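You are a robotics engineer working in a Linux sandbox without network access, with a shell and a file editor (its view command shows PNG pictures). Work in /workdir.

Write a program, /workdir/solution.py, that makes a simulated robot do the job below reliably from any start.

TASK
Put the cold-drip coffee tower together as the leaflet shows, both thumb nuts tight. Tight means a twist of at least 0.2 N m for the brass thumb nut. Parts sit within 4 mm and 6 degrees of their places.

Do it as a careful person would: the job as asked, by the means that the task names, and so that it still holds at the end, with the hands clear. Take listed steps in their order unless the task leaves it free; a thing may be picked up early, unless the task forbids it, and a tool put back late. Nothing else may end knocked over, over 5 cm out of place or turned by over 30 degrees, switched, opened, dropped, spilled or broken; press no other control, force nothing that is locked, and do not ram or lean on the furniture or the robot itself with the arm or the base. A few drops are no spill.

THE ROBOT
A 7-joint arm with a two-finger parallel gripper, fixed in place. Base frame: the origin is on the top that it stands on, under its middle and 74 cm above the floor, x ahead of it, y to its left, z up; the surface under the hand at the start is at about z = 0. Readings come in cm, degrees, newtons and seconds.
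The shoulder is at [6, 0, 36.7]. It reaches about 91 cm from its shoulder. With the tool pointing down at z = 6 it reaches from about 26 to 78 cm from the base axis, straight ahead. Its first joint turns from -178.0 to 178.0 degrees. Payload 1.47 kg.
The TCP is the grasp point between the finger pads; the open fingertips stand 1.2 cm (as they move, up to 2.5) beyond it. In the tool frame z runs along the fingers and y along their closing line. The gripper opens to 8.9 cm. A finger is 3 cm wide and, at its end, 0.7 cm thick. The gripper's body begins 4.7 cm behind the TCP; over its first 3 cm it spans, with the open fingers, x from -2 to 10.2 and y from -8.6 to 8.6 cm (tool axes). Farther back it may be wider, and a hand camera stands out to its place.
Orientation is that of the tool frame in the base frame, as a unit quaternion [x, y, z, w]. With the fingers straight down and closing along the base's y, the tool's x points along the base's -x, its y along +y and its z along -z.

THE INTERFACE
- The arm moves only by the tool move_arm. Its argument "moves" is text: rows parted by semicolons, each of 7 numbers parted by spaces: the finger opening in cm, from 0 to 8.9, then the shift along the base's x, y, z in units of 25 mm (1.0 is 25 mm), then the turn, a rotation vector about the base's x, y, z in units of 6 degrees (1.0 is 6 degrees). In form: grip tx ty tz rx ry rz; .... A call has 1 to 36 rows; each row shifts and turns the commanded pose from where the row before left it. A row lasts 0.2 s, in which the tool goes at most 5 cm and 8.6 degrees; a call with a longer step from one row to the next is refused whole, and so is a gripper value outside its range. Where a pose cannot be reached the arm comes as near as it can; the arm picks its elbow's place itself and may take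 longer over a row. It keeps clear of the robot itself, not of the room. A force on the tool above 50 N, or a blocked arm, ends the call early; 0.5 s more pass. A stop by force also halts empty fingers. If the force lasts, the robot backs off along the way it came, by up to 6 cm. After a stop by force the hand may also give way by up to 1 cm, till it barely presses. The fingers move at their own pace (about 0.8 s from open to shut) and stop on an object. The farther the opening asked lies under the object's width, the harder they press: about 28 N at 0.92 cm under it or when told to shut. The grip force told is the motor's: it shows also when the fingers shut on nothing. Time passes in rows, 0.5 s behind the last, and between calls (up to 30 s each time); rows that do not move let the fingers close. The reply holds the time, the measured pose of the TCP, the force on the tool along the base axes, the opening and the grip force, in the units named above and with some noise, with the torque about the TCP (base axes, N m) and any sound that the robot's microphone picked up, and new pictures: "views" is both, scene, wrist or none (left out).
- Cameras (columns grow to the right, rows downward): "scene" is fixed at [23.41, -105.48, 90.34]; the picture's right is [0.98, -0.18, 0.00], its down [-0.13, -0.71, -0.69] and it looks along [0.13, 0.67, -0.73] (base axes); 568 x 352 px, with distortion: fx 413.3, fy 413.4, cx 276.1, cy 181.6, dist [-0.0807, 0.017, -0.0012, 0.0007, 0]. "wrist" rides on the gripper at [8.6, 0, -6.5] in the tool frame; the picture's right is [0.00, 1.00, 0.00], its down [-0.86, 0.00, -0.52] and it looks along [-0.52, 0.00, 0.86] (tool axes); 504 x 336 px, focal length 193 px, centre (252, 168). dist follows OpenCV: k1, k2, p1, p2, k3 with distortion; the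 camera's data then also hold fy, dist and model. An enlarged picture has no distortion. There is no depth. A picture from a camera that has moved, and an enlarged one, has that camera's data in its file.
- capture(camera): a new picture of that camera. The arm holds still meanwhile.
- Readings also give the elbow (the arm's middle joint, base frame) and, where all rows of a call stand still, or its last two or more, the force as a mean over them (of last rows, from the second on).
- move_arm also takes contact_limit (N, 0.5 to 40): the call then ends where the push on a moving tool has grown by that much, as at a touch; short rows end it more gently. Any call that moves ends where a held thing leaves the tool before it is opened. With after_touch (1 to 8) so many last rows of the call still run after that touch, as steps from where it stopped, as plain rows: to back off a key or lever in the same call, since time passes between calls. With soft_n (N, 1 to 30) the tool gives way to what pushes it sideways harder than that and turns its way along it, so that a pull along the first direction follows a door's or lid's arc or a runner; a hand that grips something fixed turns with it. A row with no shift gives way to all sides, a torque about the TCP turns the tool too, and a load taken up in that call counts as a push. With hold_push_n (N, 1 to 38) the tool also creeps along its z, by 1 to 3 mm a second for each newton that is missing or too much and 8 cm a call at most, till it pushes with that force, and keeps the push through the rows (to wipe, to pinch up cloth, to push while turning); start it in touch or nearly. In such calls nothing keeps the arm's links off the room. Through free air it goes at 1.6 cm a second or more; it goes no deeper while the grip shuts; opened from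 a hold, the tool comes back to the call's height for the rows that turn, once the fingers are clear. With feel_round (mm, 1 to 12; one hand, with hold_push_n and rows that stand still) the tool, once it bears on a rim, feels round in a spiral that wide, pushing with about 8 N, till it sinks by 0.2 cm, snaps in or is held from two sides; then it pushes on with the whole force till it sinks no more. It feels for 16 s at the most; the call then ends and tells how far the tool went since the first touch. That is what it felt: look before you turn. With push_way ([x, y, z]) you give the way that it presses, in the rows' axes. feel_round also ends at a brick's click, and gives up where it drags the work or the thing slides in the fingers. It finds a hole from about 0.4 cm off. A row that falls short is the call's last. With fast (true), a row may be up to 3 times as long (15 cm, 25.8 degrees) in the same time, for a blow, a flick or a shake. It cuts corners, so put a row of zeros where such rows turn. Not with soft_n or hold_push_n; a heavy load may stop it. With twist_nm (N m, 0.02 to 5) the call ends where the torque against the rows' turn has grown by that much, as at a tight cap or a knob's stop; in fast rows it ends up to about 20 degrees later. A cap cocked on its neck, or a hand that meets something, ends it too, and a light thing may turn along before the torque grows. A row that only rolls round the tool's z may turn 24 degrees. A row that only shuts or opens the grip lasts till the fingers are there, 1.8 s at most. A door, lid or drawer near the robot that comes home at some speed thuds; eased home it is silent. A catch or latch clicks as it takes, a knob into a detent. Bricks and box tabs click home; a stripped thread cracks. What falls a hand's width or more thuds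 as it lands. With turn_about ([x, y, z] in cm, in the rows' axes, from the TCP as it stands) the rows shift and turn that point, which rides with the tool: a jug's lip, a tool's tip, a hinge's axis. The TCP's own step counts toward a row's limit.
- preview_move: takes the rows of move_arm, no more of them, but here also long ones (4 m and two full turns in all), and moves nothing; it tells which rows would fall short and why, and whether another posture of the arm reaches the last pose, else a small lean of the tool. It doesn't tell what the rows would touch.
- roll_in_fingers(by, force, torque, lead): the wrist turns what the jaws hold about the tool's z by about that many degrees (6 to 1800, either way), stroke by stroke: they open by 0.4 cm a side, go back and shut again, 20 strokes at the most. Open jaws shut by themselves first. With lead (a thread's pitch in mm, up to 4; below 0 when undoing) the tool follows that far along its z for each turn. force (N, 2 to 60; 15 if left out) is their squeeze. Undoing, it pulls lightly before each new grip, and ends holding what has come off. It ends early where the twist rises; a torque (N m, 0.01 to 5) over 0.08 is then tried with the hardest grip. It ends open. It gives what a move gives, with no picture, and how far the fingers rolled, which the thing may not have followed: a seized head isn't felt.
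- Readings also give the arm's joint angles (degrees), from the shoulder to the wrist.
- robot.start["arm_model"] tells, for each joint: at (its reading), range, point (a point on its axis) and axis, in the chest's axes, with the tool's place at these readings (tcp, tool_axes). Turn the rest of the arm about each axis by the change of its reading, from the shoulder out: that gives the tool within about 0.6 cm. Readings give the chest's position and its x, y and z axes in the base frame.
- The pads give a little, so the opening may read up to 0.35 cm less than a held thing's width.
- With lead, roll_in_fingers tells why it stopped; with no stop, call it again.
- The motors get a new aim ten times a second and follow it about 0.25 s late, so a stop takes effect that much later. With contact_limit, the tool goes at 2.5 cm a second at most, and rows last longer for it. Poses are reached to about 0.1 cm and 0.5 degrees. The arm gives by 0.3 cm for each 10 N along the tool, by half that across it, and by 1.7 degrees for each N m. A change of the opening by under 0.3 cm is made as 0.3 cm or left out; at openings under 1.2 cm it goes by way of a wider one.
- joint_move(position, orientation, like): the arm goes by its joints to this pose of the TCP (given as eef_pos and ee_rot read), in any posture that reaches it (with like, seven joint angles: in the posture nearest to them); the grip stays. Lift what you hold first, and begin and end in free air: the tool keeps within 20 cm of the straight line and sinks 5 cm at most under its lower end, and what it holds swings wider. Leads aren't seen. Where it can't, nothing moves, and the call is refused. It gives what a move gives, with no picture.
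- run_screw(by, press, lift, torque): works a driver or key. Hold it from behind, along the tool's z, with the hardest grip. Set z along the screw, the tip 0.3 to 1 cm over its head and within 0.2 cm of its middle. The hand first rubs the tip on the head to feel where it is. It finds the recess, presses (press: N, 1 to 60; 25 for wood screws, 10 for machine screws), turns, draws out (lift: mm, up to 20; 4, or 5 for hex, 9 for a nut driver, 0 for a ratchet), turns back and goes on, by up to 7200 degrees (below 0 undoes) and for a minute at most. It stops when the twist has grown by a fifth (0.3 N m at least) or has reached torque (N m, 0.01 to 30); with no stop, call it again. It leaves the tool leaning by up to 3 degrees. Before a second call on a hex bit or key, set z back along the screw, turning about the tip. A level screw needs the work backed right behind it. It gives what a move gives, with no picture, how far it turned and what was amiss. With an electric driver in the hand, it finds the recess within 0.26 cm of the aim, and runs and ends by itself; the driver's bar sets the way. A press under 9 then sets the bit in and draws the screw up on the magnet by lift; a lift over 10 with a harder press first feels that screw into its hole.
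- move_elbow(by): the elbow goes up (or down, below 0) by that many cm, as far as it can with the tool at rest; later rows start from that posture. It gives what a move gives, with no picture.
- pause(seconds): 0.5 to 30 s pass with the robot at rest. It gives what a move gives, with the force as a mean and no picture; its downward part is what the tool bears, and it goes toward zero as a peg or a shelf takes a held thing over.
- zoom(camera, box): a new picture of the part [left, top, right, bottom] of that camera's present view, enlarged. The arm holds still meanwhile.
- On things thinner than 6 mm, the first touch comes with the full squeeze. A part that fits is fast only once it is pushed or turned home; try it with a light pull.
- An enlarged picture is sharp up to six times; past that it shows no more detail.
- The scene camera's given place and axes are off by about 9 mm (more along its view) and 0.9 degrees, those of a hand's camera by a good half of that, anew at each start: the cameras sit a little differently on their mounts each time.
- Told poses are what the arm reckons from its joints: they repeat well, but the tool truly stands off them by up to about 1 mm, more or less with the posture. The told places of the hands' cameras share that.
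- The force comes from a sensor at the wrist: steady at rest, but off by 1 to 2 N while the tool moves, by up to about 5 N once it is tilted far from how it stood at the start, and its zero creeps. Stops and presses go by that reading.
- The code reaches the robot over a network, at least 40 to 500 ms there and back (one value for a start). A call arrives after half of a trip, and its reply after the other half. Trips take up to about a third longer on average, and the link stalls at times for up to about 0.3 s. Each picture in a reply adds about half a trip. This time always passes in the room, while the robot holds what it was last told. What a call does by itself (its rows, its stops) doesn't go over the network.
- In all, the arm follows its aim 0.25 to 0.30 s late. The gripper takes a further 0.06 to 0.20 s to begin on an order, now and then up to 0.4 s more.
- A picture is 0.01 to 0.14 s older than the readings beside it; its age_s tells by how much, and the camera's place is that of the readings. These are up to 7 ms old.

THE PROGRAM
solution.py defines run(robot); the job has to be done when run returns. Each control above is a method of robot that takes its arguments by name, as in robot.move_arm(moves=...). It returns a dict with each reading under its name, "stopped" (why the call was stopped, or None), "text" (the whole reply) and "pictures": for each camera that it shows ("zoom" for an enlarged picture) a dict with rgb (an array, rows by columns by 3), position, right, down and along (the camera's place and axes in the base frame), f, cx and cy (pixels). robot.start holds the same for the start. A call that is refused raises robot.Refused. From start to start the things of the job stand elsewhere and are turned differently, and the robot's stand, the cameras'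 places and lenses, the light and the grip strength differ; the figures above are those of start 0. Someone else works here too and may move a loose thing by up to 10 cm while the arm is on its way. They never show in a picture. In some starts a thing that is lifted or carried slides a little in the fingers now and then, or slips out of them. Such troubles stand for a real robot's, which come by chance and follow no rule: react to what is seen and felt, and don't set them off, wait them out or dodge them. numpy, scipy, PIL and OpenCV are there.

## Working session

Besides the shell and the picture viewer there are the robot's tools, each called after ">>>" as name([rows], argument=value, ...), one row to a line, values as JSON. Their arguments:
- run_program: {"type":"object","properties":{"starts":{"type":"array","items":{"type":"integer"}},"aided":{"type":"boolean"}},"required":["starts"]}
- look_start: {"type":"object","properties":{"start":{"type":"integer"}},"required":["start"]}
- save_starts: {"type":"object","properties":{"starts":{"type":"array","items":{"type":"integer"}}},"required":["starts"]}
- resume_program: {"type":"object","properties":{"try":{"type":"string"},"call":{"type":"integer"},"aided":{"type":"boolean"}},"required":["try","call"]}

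Start 0 reads:
time: 0.0
eef_pos: [38.7, -32.27, 30.58]
ee_rot: [0.0, 1.0, 0.0, 0.0]
contact_force: [0.0, 0.0, 0.0]
moment: [0.0, 0.0, 0.0]
gripper_width: 8.88
gripper_force: 0.1
joint angles: [-45.8, -0.7, 1.2, 121.3, 0.0, 59.3, 135.4]
elbow: [9.49, -3.39, 66.09]
chest position: [0.01, 0.01, 36.7]
chest axes: [[1.0, -0.0002, 0.0], [0.0002, 1.0, 0.0], [0.0, 0.0, 1.0]]
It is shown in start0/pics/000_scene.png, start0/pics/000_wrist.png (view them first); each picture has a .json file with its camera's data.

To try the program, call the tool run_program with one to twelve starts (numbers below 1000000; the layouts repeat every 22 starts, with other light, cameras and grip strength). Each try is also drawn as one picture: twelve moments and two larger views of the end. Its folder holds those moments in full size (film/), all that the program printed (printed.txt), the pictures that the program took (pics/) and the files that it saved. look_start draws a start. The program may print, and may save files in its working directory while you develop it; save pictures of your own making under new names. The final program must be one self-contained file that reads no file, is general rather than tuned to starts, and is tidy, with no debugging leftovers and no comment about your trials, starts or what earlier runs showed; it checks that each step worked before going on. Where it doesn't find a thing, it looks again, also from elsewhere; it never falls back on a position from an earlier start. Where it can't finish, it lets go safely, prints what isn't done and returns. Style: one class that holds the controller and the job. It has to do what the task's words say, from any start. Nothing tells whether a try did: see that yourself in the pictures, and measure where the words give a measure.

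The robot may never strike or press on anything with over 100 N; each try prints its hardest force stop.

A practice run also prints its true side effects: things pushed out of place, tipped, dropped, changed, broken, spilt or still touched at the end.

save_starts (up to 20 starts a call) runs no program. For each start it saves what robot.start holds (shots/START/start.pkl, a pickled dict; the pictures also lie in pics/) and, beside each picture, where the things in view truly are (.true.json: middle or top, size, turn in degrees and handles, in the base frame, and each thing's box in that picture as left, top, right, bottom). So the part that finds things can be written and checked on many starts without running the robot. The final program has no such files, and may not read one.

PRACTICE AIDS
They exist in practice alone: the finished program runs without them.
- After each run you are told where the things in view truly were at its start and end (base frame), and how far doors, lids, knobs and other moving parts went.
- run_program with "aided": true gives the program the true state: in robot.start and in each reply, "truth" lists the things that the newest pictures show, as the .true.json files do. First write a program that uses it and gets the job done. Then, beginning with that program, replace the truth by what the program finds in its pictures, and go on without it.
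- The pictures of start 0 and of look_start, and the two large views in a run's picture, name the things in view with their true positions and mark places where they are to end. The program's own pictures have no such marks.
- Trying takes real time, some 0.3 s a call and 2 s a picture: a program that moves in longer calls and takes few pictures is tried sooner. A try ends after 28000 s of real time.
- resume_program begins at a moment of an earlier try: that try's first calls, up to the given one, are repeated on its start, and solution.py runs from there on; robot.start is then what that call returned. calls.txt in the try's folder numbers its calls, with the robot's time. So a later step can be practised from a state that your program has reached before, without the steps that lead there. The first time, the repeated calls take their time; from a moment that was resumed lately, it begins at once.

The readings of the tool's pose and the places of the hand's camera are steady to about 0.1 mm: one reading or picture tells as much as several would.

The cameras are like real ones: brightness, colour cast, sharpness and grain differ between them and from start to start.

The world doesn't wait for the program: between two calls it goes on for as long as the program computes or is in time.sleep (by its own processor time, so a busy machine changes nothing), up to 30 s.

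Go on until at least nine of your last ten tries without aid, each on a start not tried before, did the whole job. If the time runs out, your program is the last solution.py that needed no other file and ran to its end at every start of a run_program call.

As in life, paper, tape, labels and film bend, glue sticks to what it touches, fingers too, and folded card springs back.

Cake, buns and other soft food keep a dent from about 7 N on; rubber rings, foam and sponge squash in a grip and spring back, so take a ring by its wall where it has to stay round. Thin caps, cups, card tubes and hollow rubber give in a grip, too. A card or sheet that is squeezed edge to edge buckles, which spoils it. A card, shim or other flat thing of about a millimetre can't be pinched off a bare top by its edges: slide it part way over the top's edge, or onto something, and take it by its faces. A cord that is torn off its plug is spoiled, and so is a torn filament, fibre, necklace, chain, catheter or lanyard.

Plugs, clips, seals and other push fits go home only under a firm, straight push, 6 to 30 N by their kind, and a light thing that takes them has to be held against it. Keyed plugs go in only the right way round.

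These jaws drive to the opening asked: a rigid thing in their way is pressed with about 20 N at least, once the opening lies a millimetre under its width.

```bash
cd /workdir; ls -laR . | head -50; cat start0/pics/*.json; nproc; free -g; python3 -V; pip list 2>/dev/null
```

```text
.:
total 16
drwxr-xr-x  4 agent agent 4096 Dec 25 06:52 .
drwxr-xr-x 22 root  root  4096 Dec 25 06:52 ..
drwxr-xr-x  2 agent agent 4096 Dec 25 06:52 pics
drwxr-xr-x  3 agent agent 4096 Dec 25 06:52 start0

./pics:
total 8
drwxr-xr-x 2 agent agent 4096 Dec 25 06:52 .
drwxr-xr-x 4 agent agent 4096 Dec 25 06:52 ..

./start0:
total 12
drwxr-xr-x 3 agent agent 4096 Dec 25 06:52 .
drwxr-xr-x 4 agent agent 4096 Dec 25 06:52 ..
drwxr-xr-x 2 agent agent 4096 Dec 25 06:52 pics

./start0/pics:
total 588
drwxr-xr-x 2 agent agent   4096 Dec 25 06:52 .
drwxr-xr-x 3 agent agent   4096 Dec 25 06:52 ..
-rw-r--r-- 1 agent agent    275 Jan  1  1970 000_scene.json
-rw-r--r-- 1 agent agent 320724 Jan  1  1970 000_scene.png
-rw-r--r-- 1 agent agent    194 Jan  1  1970 000_wrist.json
-rw-r--r-- 1 agent agent 259260 Jan  1  1970 000_wrist.png
{"position": [23.41, -105.48, 90.34], "right": [0.9828, -0.1848, 0.0], "down": [-0.1343, -0.7144, -0.6867], "along": [0.1269, 0.6749, -0.7269], "f": 413.3, "cx": 276.1, "cy": 181.6, "fy": 413.4, "dist": [-0.0807, 0.017, -0.0012, 0.0007, 0], "model": "radial", "age_s": 0.064}{"position": [30.05, -32.23, 37.02], "right": [-0.0005, 1.0, -0.0003], "down": [0.8554, 0.0006, 0.5179], "along": [0.5179, 0.0001, -0.8554], "f": 192.8, "cx": 252.0, "cy": 168.0, "age_s": 0.028}2
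               total        used        free      shared  buff/cache   available
Mem:               3           0           3           0           0           3
Swap:              0           0           0
Python 3.13.15
```

View /workdir/start0/pics/000_scene.png

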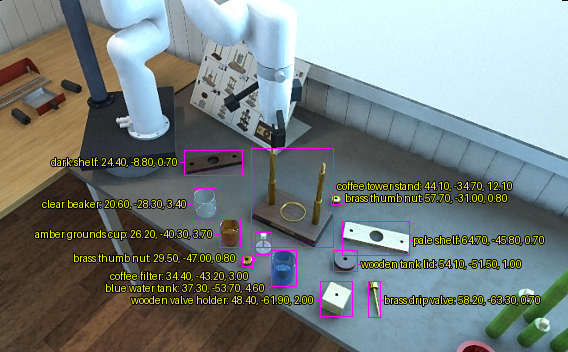

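View /workdir/start0/pics/000_wrist.png

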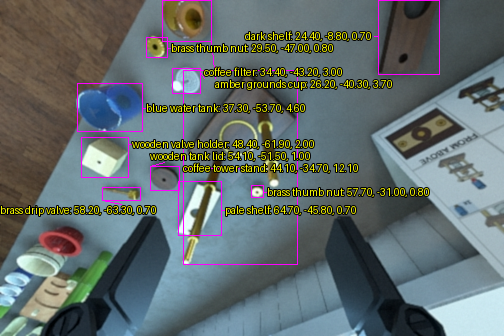

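>>> save_starts(starts=[0,1,2,3,4,5,6,7,8,9,10,11,12,13,14,15,16,17,18,19])

```text
shots/0: start.pkl, pics/000_scene.true.json, pics/000_wrist.true.json
shots/1: start.pkl, pics/000_scene.true.json, pics/000_wrist.true.json
shots/2: start.pkl, pics/000_scene.true.json, pics/000_wrist.true.json
shots/3: start.pkl, pics/000_scene.true.json, pics/000_wrist.true.json
shots/4: start.pkl, pics/000_scene.true.json, pics/000_wrist.true.json
shots/5: start.pkl, pics/000_scene.true.json, pics/000_wrist.true.json
shots/6: start.pkl, pics/000_scene.true.json, pics/000_wrist.true.json
shots/7: start.pkl, pics/000_scene.true.json, pics/000_wrist.true.json
shots/8: start.pkl, pics/000_scene.true.json, pics/000_wrist.true.json
shots/9: start.pkl, pics/000_scene.true.json, pics/000_wrist.true.json
shots/10: start.pkl, pics/000_scene.true.json, pics/000_wrist.true.json
shots/11: start.pkl, pics/000_scene.true.json, pics/000_wrist.true.json
shots/12: start.pkl, pics/000_scene.true.json, pics/000_wrist.true.json
shots/13: start.pkl, pics/000_scene.true.json, pics/000_wrist.true.json
start 14: the simulator could not run this start; take another
shots/15: start.pkl, pics/000_scene.true.json, pics/000_wrist.true.json
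shots/16: start.pkl, pics/000_scene.true.json, pics/000_wrist.true.json
shots/17: start.pkl, pics/000_scene.true.json, pics/000_wrist.true.json
shots/18: start.pkl, pics/000_scene.true.json, pics/000_wrist.true.json
shots/19: start.pkl, pics/000_scene.true.json, pics/000_wrist.true.json
```

>>> look_start(start=1)

```text
time: 0.0
eef_pos: [30.54, 40.36, 31.2]
ee_rot: [0.0, 1.0, 0.0, 0.0]
contact_force: [0.0, 0.0, 0.0]
moment: [0.0, 0.0, 0.0]
gripper_width: 8.88
gripper_force: 0.1
joint angles: [52.9, 1.4, 5.9, 117.9, -0.2, 60.7, -121.1]
elbow: [9.2, 5.09, 65.91]
chest position: [-0.0, 0.01, 36.7]
chest axes: [[1.0, -0.0002, 0.0], [0.0002, 1.0, 0.0], [0.0, 0.0, 1.0]]
pictures: runs/002_start1/pics/000_scene.png, runs/002_start1/pics/000_wrist.png
```

```bash
cd /workdir; ls shots/0 shots/0/pics; cat shots/0/pics/000_scene.true.json; echo; python3 -c "
import pickle
d=pickle.load(open('shots/0/start.pkl','rb'))
for k,v in d.items():
    if k=='pictures':
        for c,p in v.items(): print(c,{a:(b if a!='rgb' else b.shape) for a,b in p.items()})
    else: print(k,v)
"; python3 -c "import numpy,scipy,cv2,PIL;print(numpy.__version__,scipy.__version__,cv2.__version__,PIL.__version__)"; which gcc g++ cc; python3 -c "import torch"; python3 -c "import sklearn"; python3 -c "import matplotlib"
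```

```text
shots/0:
pics
start.pkl

shots/0/pics:
000_scene.json
000_scene.png
000_scene.true.json
000_wrist.json
000_wrist.png
000_wrist.true.json
{"time_s": 0.0, "things": [{"name": "coffee tower stand", "centre": [44.1, -34.7, 12.1], "size": [19.6, 12.2, 24.2], "yaw": -40.0, "tilt": 0, "foot_top_z": [0.0, 24.2], "box": [251, 148, 333, 247]}, {"name": "clear beaker", "centre": [20.6, -28.3, 3.4], "size": [5.8, 5.8, 6.8], "yaw": -139.0, "tilt": 0, "foot_top_z": [0.0, 6.8], "box": [193, 188, 217, 219]}, {"name": "dark shelf", "centre": [24.4, -8.8, 0.7], "size": [17.4, 5.6, 1.4], "yaw": 6.0, "tilt": 0, "foot_top_z": [0.0, 1.4], "box": [184, 150, 242, 175]}, {"name": "amber grounds cup", "centre": [26.2, -40.3, 3.7], "size": [5.0, 5.0, 7.4], "yaw": 59.0, "tilt": 0, "foot_top_z": [0.0, 7.4], "box": [219, 219, 240, 247]}, {"name": "coffee filter", "centre": [34.4, -43.2, 3.0], "size": [4.1, 4.1, 6.0], "yaw": 123.0, "tilt": 0, "foot_top_z": [0.0, 6.0], "box": [255, 232, 271, 254]}, {"name": "pale shelf", "centre": [64.7, -45.8, 0.7], "size": [17.4, 5.6, 1.4], "yaw": -26.0, "tilt": 0, "foot_top_z": [0.0, 1.4], "box": [342, 221, 409, 255]}, {"name": "blue water tank", "centre": [37.3, -53.7, 4.6], "size": [5.8, 5.8, 9.2], "yaw": 146.0, "tilt": 0, "foot_top_z": [0.0, 9.2], "box": [271, 250, 296, 286]}, {"name": "wooden tank lid", "centre": [54.1, -51.5, 1.0], "size": [5.8, 5.8, 1.9], "yaw": -138.0, "tilt": 0, "foot_top_z": [0.0, 1.9], "box": [333, 250, 357, 271]}, {"name": "brass drip valve", "centre": [58.2, -63.3, 0.7], "size": [2.2, 2.2, 8.7], "yaw": 170.0, "tilt": 83, "foot_top_z": [-1.0, 2.5], "box": [368, 281, 380, 317]}, {"name": "brass thumb nut", "centre": [29.5, -47.0, 0.8], "size": [2.7, 2.7, 1.6], "yaw": 146.0, "tilt": 0, "foot_top_z": [0.0, 1.6], "box": [242, 255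, 252, 266]}, {"name": "brass thumb nut", "centre": [57.7, -31.0, 0.8], "size": [2.7, 2.7, 1.6], "yaw": 131.0, "tilt": 0, "foot_top_z": [0.0, 1.6], "box": [331, 195, 341, 204]}, {"name": "wooden valve holder", "centre": [48.4, -61.9, 2.0], "size": [5.2, 5.2, 4.0], "yaw": -40.0, "tilt": 0, "foot_top_z": [0.0, 4.0], "box": [320, 281, 352, 316]}]}
stopped None
text time: 0.0
eef_pos: [38.7, -32.27, 30.58]
ee_rot: [0.0, 1.0, 0.0, 0.0]
contact_force: [0.0, 0.0, 0.0]
moment: [0.0, 0.0, 0.0]
gripper_width: 8.88
gripper_force: 0.1
joint angles: [-45.8, -0.7, 1.2, 121.3, 0.0, 59.3, 135.4]
elbow: [9.49, -3.39, 66.09]
chest position: [0.01, 0.01, 36.7]
chest axes: [[1.0, -0.0002, 0.0], [0.0002, 1.0, 0.0], [0.0, 0.0, 1.0]]
time 0.0
eef_pos [38.7, -32.27, 30.58]
ee_rot [0.0, 1.0, 0.0, 0.0]
contact_force [0.0, 0.0, 0.0]
moment [0.0, 0.0, 0.0]
gripper_width 8.88
gripper_force 0.1
joint angles [-45.8, -0.7, 1.2, 121.3, 0.0, 59.3, 135.4]
elbow [9.49, -3.39, 66.09]
chest position [0.01, 0.01, 36.7]
chest axes [[1.0, -0.0002, 0.0], [0.0002, 1.0, 0.0], [0.0, 0.0, 1.0]]
scene {'position': array([  23.41, -105.48,   90.34]), 'right': array([ 0.9828, -0.1848,  0.    ]), 'down': array([-0.1343, -0.7144, -0.6867]), 'along': array([ 0.1269,  0.6749, -0.7269]), 'f': 413.3, 'cx': 276.1, 'cy': 181.6, 'fy': 413.4, 'dist': array([-0.0807,  0.017 , -0.0012,  0.0007,  0.    ]), 'model': 'radial', 'age_s': 0.064, 'rgb': (352, 568, 3)}
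wrist {'position': array([ 30.05, -32.23,  37.02]), 'right': array([-5.e-04,  1.e+00, -3.e-04]), 'down': array([8.554e-01, 6.000e-04, 5.179e-01]), 'along': array([ 5.179e-01,  1.000e-04, -8.554e-01]), 'f': 192.8, 'cx': 252.0, 'cy': 168.0, 'age_s': 0.028, 'rgb': (336, 504, 3)}
arm_model {'at': [-45.78, -0.66, 1.17, 121.33, 0.02, 59.31, 135.39], 'range': [[-175.0, 175.0], [-116.0, 118.0], [-175.0, 175.0], [-3.0, 181.0], [-175.0, 175.0], [-95.0, 178.0], [-175.0, 175.0]], 'point': [[6.0, 0.0, 0.0], [6.0, 0.0, 0.0], [5.76, 0.24, 29.3], [9.5, -3.44, 29.36], [33.29, -26.91, 18.56], [33.29, -26.91, 18.56], [38.7, -32.25, 8.86]], 'axis': [[0.0, 0.0, 1.0], [0.7167, 0.6974, 0.0], [-0.0081, 0.0083, 0.9999], [0.7023, 0.7119, -0.0002], [0.6123, -0.6041, -0.51], [0.7024, 0.7118, 0.0001], [0.0003, -0.0002, -1.0]], 'slides': [False, False, False, False, False, False, False], 'tcp': [38.7, -32.25, -6.12], 'tool_axes': [[-1.0, 0.0001, -0.0003], [0.0001, 1.0, -0.0002], [0.0003, -0.0002, -1.0]]}
2.3.5 1.16.1 4.12.0 12.3.0which: no gcc in (/usr/local/sbin:/usr/local/bin:/usr/sbin:/usr/bin:/sbin:/bin)
which: no g++ in (/usr/local/sbin:/usr/local/bin:/usr/sbin:/usr/bin:/sbin:/bin)
which: no cc in (/usr/local/sbin:/usr/local/bin:/usr/sbin:/usr/bin:/sbin:/bin)
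Traceback (most recent call last):
  File "<string>", line 1, in <module>
    import torch
ModuleNotFoundError: No module named 'torch'
Traceback (most recent call last):
  File "<string>", line 1, in <module>
    import sklearn
ModuleNotFoundError: No module named 'sklearn'
Traceback (most recent call last):
  File "<string>", line 1, in <module>
    import matplotlib
ModuleNotFoundError: No module named 'matplotlib'
```

View /workdir/runs/002_start1/pics/000_scene.png

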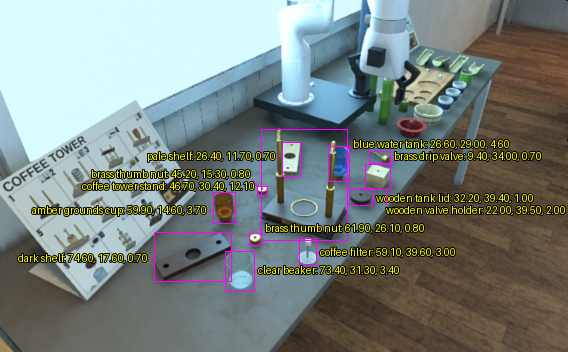

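View /workdir/runs/002_start1/pics/000_wrist.png

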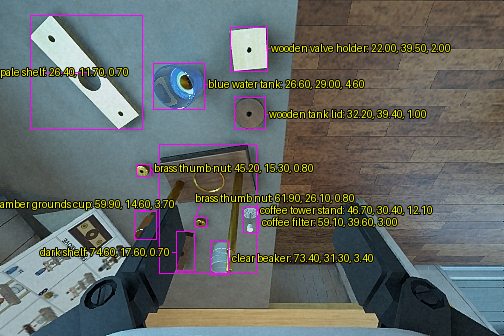

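```bash
cd /workdir; mkdir -p dev v; cat > dev/mont.py <<'E'
import sys
from PIL import Image, ImageDraw
def mont(files,out,cols=3,scale=1.0,labels=None):
    ims=[Image.open(f).convert('RGB') if isinstance(f,str) else Image.fromarray(f) for f in files]
    w=int(max(i.width for i in ims)*scale);h=int(max(i.height for i in ims)*scale)
    rows=(len(ims)+cols-1)//cols
    M=Image.new('RGB',(w*cols,h*rows))
    for k,i in enumerate(ims):
        i=i.resize((int(i.width*scale),int(i.height*scale)),Image.LANCZOS)
        ImageDraw.Draw(i).text((3,3),labels[k] if labels else (files[k][-30:] if isinstance(files[k],str) else str(k)),fill=(255,0,255))
        M.paste(i,((k%cols)*w,(k//cols)*h))
    M.save(out)
if __name__=='__main__':
    mont(sys.argv[4:],sys.argv[1],int(sys.argv[2]),float(sys.argv[3]))
E
python3 dev/mont.py v/a.png 3 1 shots/{0,1,2,3,4,5,6,7,8}/pics/000_scene.png; python3 dev/mont.py v/b.png 3 1 shots/{9,10,11,12,13,15,16,17,18,19}/pics/000_scene.png
cat > solution.py <<'E'
def run(robot):
    for box in ([0,90,200,300],[0,100,100,200],[80,90,180,190],[20,190,120,300],[90,160,190,260],[150,110,410,300]):
        r=robot.zoom(camera="scene",box=box)
        p=r["pictures"]["zoom"]
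        print({a:(b if a!='rgb' else b.shape) for a,b in p.items()})
    print(r["text"])
E
```

```text
(no output)
```

View /workdir/v/a.png

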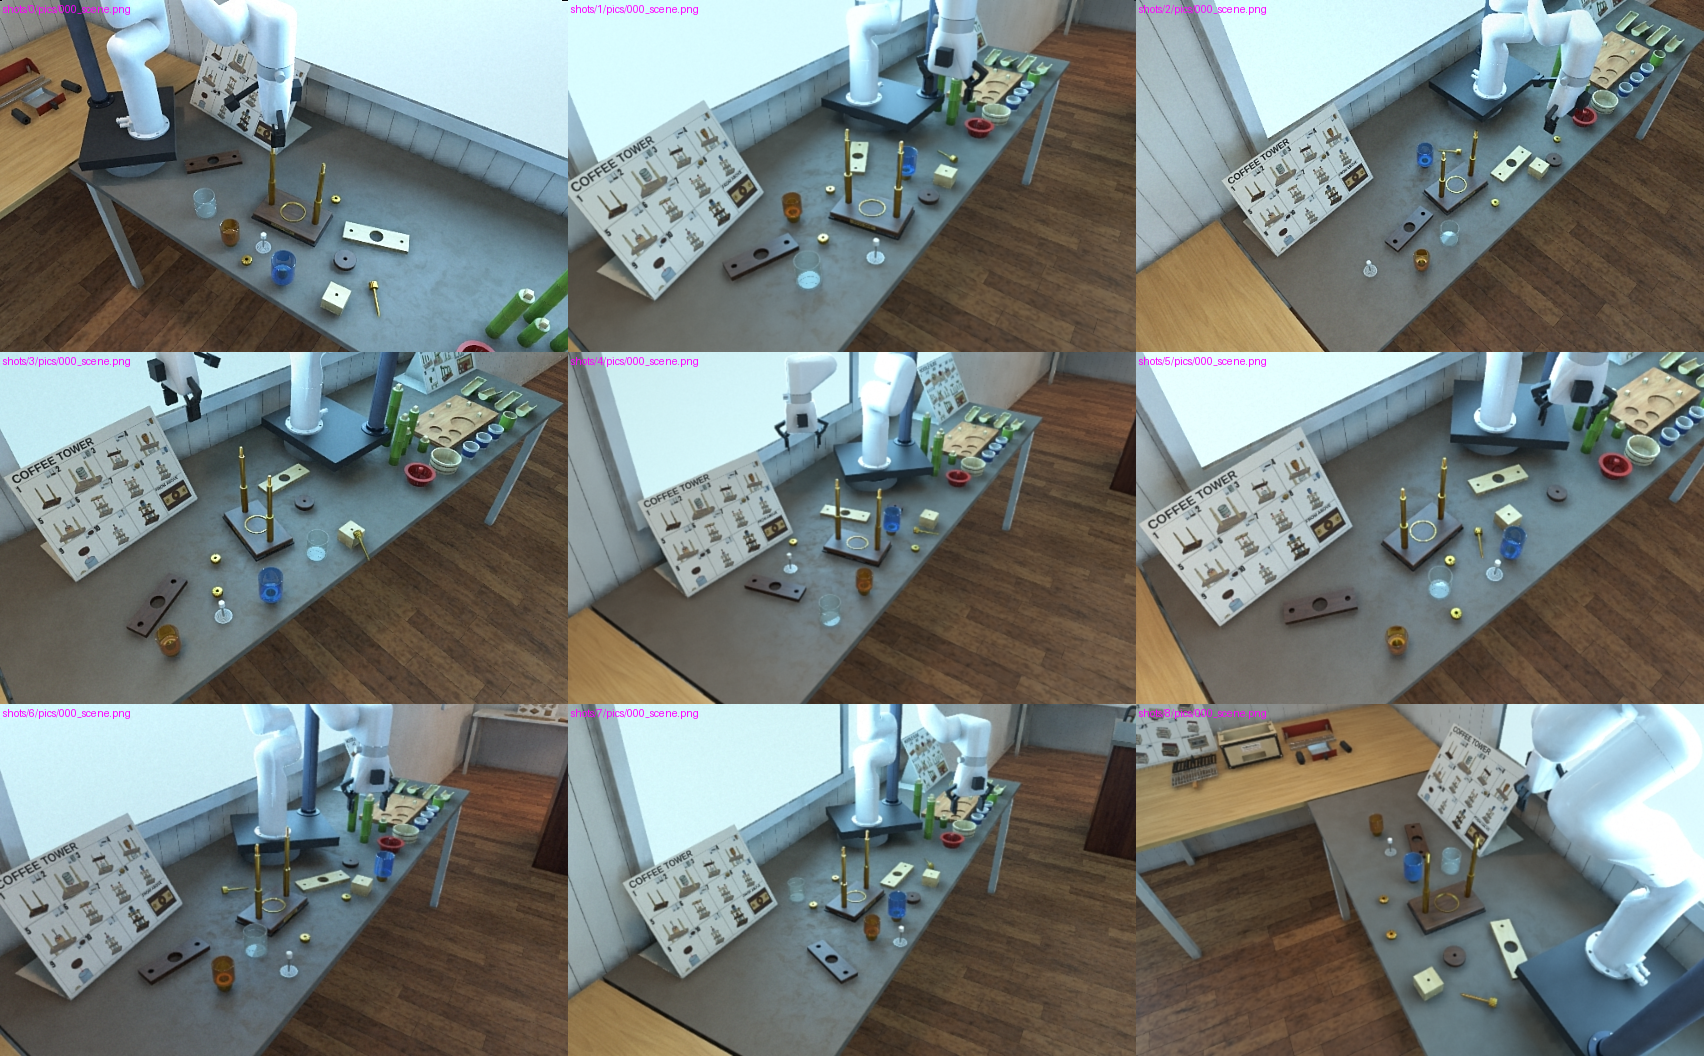

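View /workdir/v/b.png

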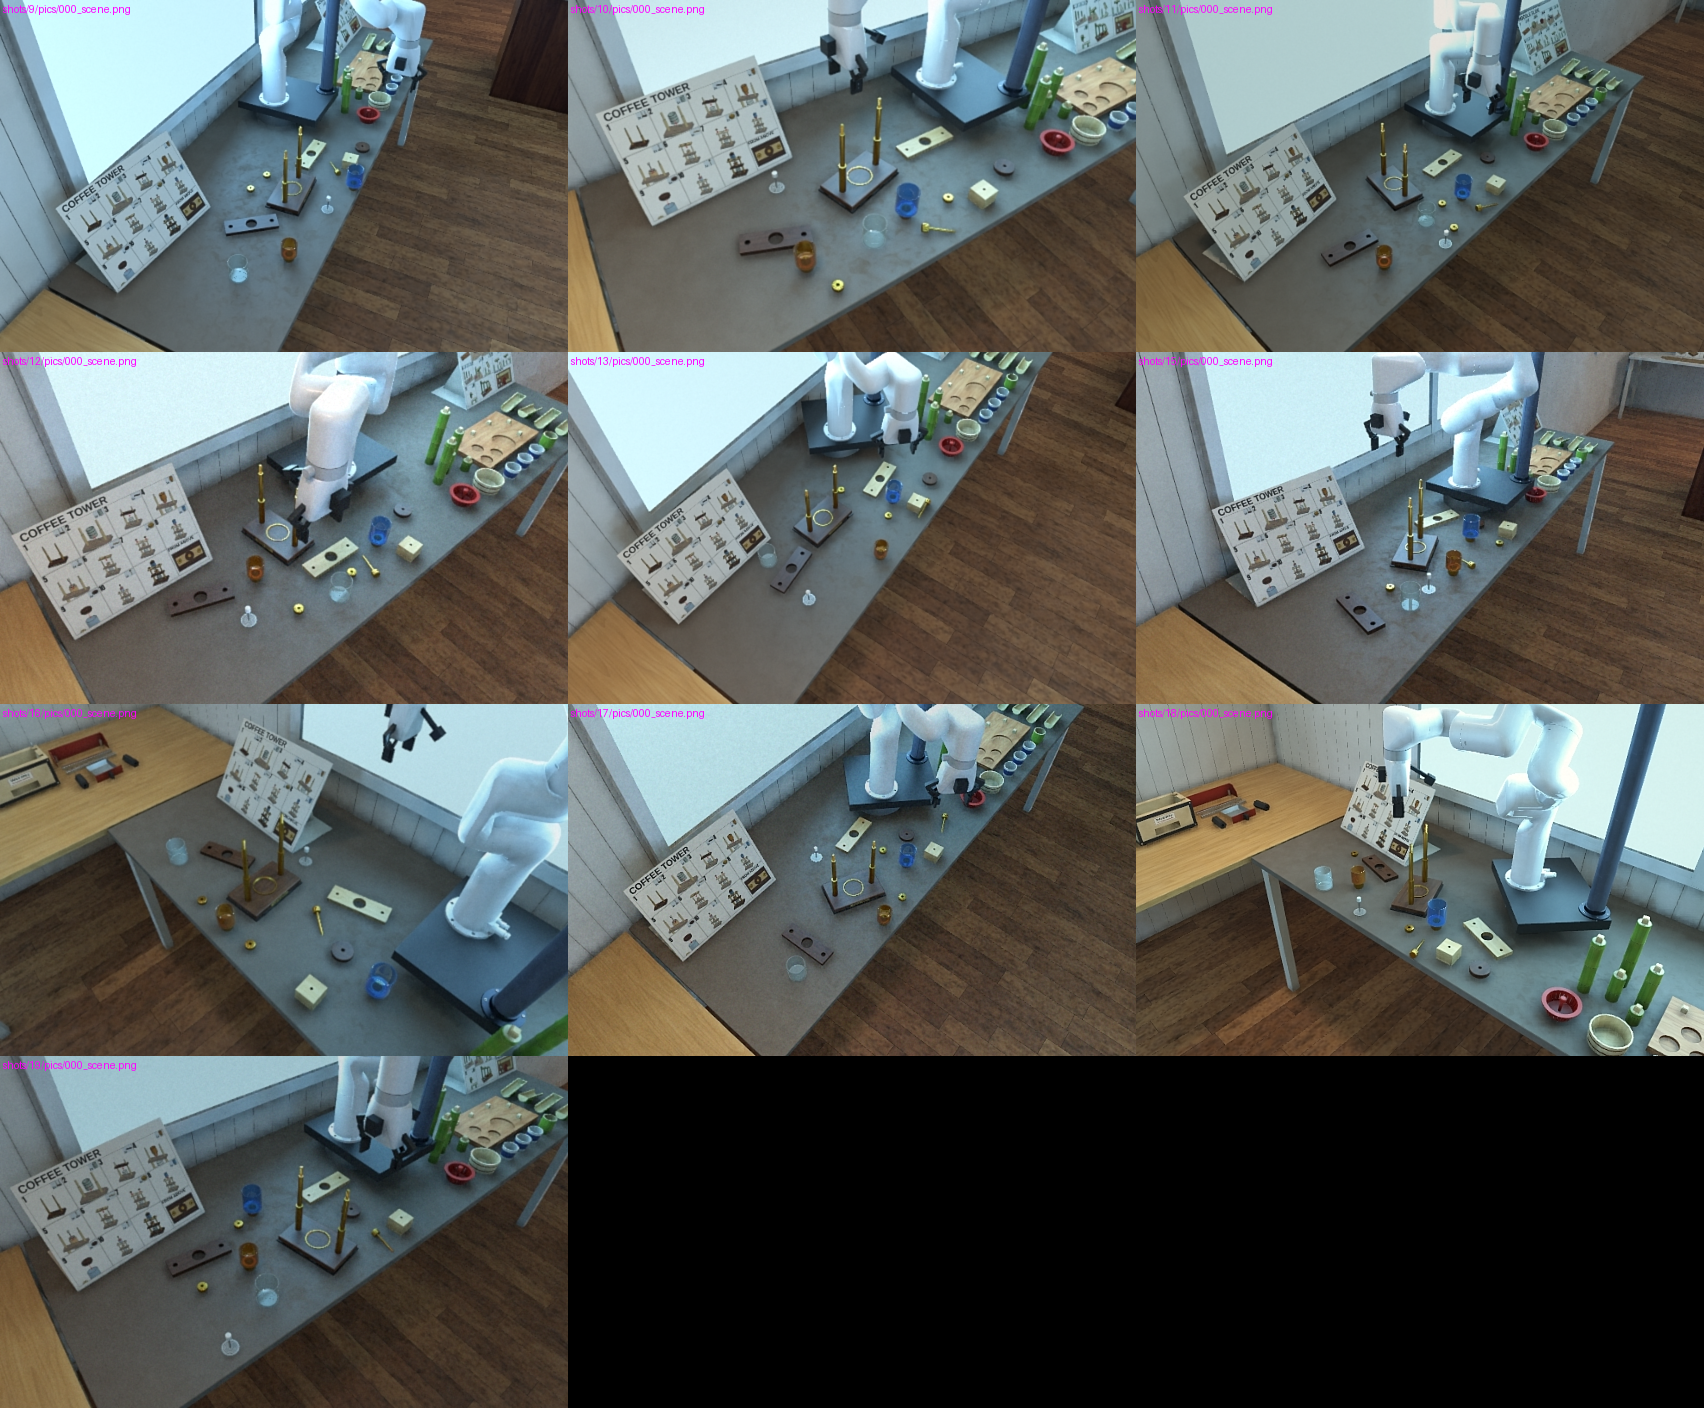

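>>> run_program(starts=[1], aided=true)

```text
start 1: the program ran to its end; ended at 2 s after 6 calls; force stops 0; side effects: none; picture: runs/003_start1/film.png
truly, at the start (base frame, cm): coffee tower stand middle [46.7, 30.4, 12.1], turned 100.0 degrees; clear beaker middle [73.4, 31.3, 3.4], turned 146.0 degrees; dark shelf middle [74.6, 17.6, 0.7], turned 161.0 degrees; amber grounds cup middle [59.9, 14.6, 3.7], turned 46.0 degrees; coffee filter middle [59.1, 39.6, 3.0], turned -9.0 degrees; pale shelf middle [26.4, 11.7, 0.7], turned -150.0 degrees; blue water tank middle [26.6, 29.0, 4.6], turned -23.0 degrees; wooden tank lid middle [32.2, 39.4, 1.0], turned -142.0 degrees; brass drip valve middle [9.4, 34.0, 0.7], turned 155.0 degrees; brass thumb nut middle [45.2, 15.3, 0.8], turned -45.0 degrees; brass thumb nut middle [61.9, 26.1, 0.8], turned 93.0 degrees; wooden valve holder middle [22.0, 39.5, 2.0], turned -175.0 degrees
truly, at the end (base frame, cm): coffee tower stand middle [46.7, 30.4, 12.1], turned 100.0 degrees; clear beaker middle [73.4, 31.3, 3.4], turned 146.0 degrees; dark shelf middle [74.6, 17.6, 0.7], turned 161.0 degrees; amber grounds cup middle [59.9, 14.6, 3.7], turned 46.0 degrees; coffee filter middle [59.1, 39.6, 3.0], turned -9.0 degrees; pale shelf middle [26.4, 11.7, 0.7], turned -150.0 degrees; blue water tank middle [26.6, 29.0, 4.6], turned -23.0 degrees; wooden tank lid middle [32.2, 39.4, 1.0], turned -142.0 degrees; brass drip valve middle [9.4, 34.0, 0.7], turned 155.0 degrees; brass thumb nut middle [45.2, 15.3, 0.8], turned -45.0 degrees; brass thumb nut middle [61.9, 26.1, 0.8], turned 93.0 degrees; wooden valve holder middle [22.0, 39.5, 2.0], turned -175.0 degrees
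{'position': array([116.91,  74.19,  71.49]), 'right': array([-0.5858,  0.8105,  0.    ]), 'down': array([ 0.4713,  0.3406, -0.8136]), 'along': array([-0.6594, -0.4765, -0.5815]), 'f': 669.2, 'cx': 494.2, 'cy': 152.2, 'age_s': 0.107, 'rgb': (351, 568, 3)}
{'position': array([116.91,  74.19,  71.49]), 'right': array([-0.5858,  0.8105,  0.    ]), 'down': array([ 0.4713,  0.3406, -0.8136]), 'along': array([-0.6594, -0.4765, -0.5815]), 'f': 1411.1, 'cx': 1042.1, 'cy': 285.7, 'age_s': 0.107, 'rgb': (351, 568, 3)}
{'position': array([116.91,  74.19,  71.49]), 'right': array([-0.5858,  0.8105,  0.    ]), 'down': array([ 0.4713,  0.3406, -0.8136]), 'along': array([-0.6594, -0.4765, -0.5815]), 'f': 1433.8, 'cx': 794.5, 'cy': 321.2, 'age_s': 0.096, 'rgb': (351, 568, 3)}
{'position': array([116.91,  74.19,  71.49]), 'right': array([-0.5858,  0.8105,  0.    ]), 'down': array([ 0.4713,  0.3406, -0.8136]), 'along': array([-0.6594, -0.4765, -0.5815]), 'f': 1276.9, 'cx': 933.3, 'cy': -26.3, 'age_s': 0.086, 'rgb': (351, 568, 3)}
{'position': array([116.91,  74.19,  71.49]), 'right': array([-0.5858,  0.8105,  0.    ]), 'down': array([ 0.4713,  0.3406, -0.8136]), 'along': array([-0.6594, -0.4765, -0.5815]), 'f': 1435.0, 'cx': 759.4, 'cy': 75.2, 'age_s': 0.085, 'rgb': (351, 568, 3)}
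{'position': array([116.91,  74.19,  71.49]), 'right': array([-0.5858,  0.8105,  0.    ]), 'down': array([ 0.4713,  0.3406, -0.8136]), 'along': array([-0.6594, -0.4765, -0.5815]), 'f': 760.4, 'cx': 276.8, 'cy': 131.6, 'age_s': 0.108, 'rgb': (351, 568, 3)}
1.82 times; it has an f, cx and cy of its own
```

```bash
cd /workdir; ls runs/003_start1 runs/003_start1/*; python3 dev/mont.py v/a.png 2 1.5 runs/003_start1/pics/00[1-6]*.png
```

```text
runs/003_start1/calls.txt
runs/003_start1/film.png
runs/003_start1/printed.txt
runs/003_start1/solution.py

runs/003_start1:
calls.txt
film
film.png
pics
printed.txt
solution.py

runs/003_start1/film:
00_0s.png
01_0s.png
02_0s.png
03_0s.png
04_0s.png
05_0s.png
06_2s.png
07_2s.png
08_2s.png
09_2s.png
10_2s.png
11_2s.png

runs/003_start1/pics:
000_scene.json
000_scene.png
000_wrist.json
000_wrist.png
001_zoom.json
001_zoom.png
002_zoom.json
002_zoom.png
003_zoom.json
003_zoom.png
004_zoom.json
004_zoom.png
005_zoom.json
005_zoom.png
006_zoom.json
006_zoom.png
```

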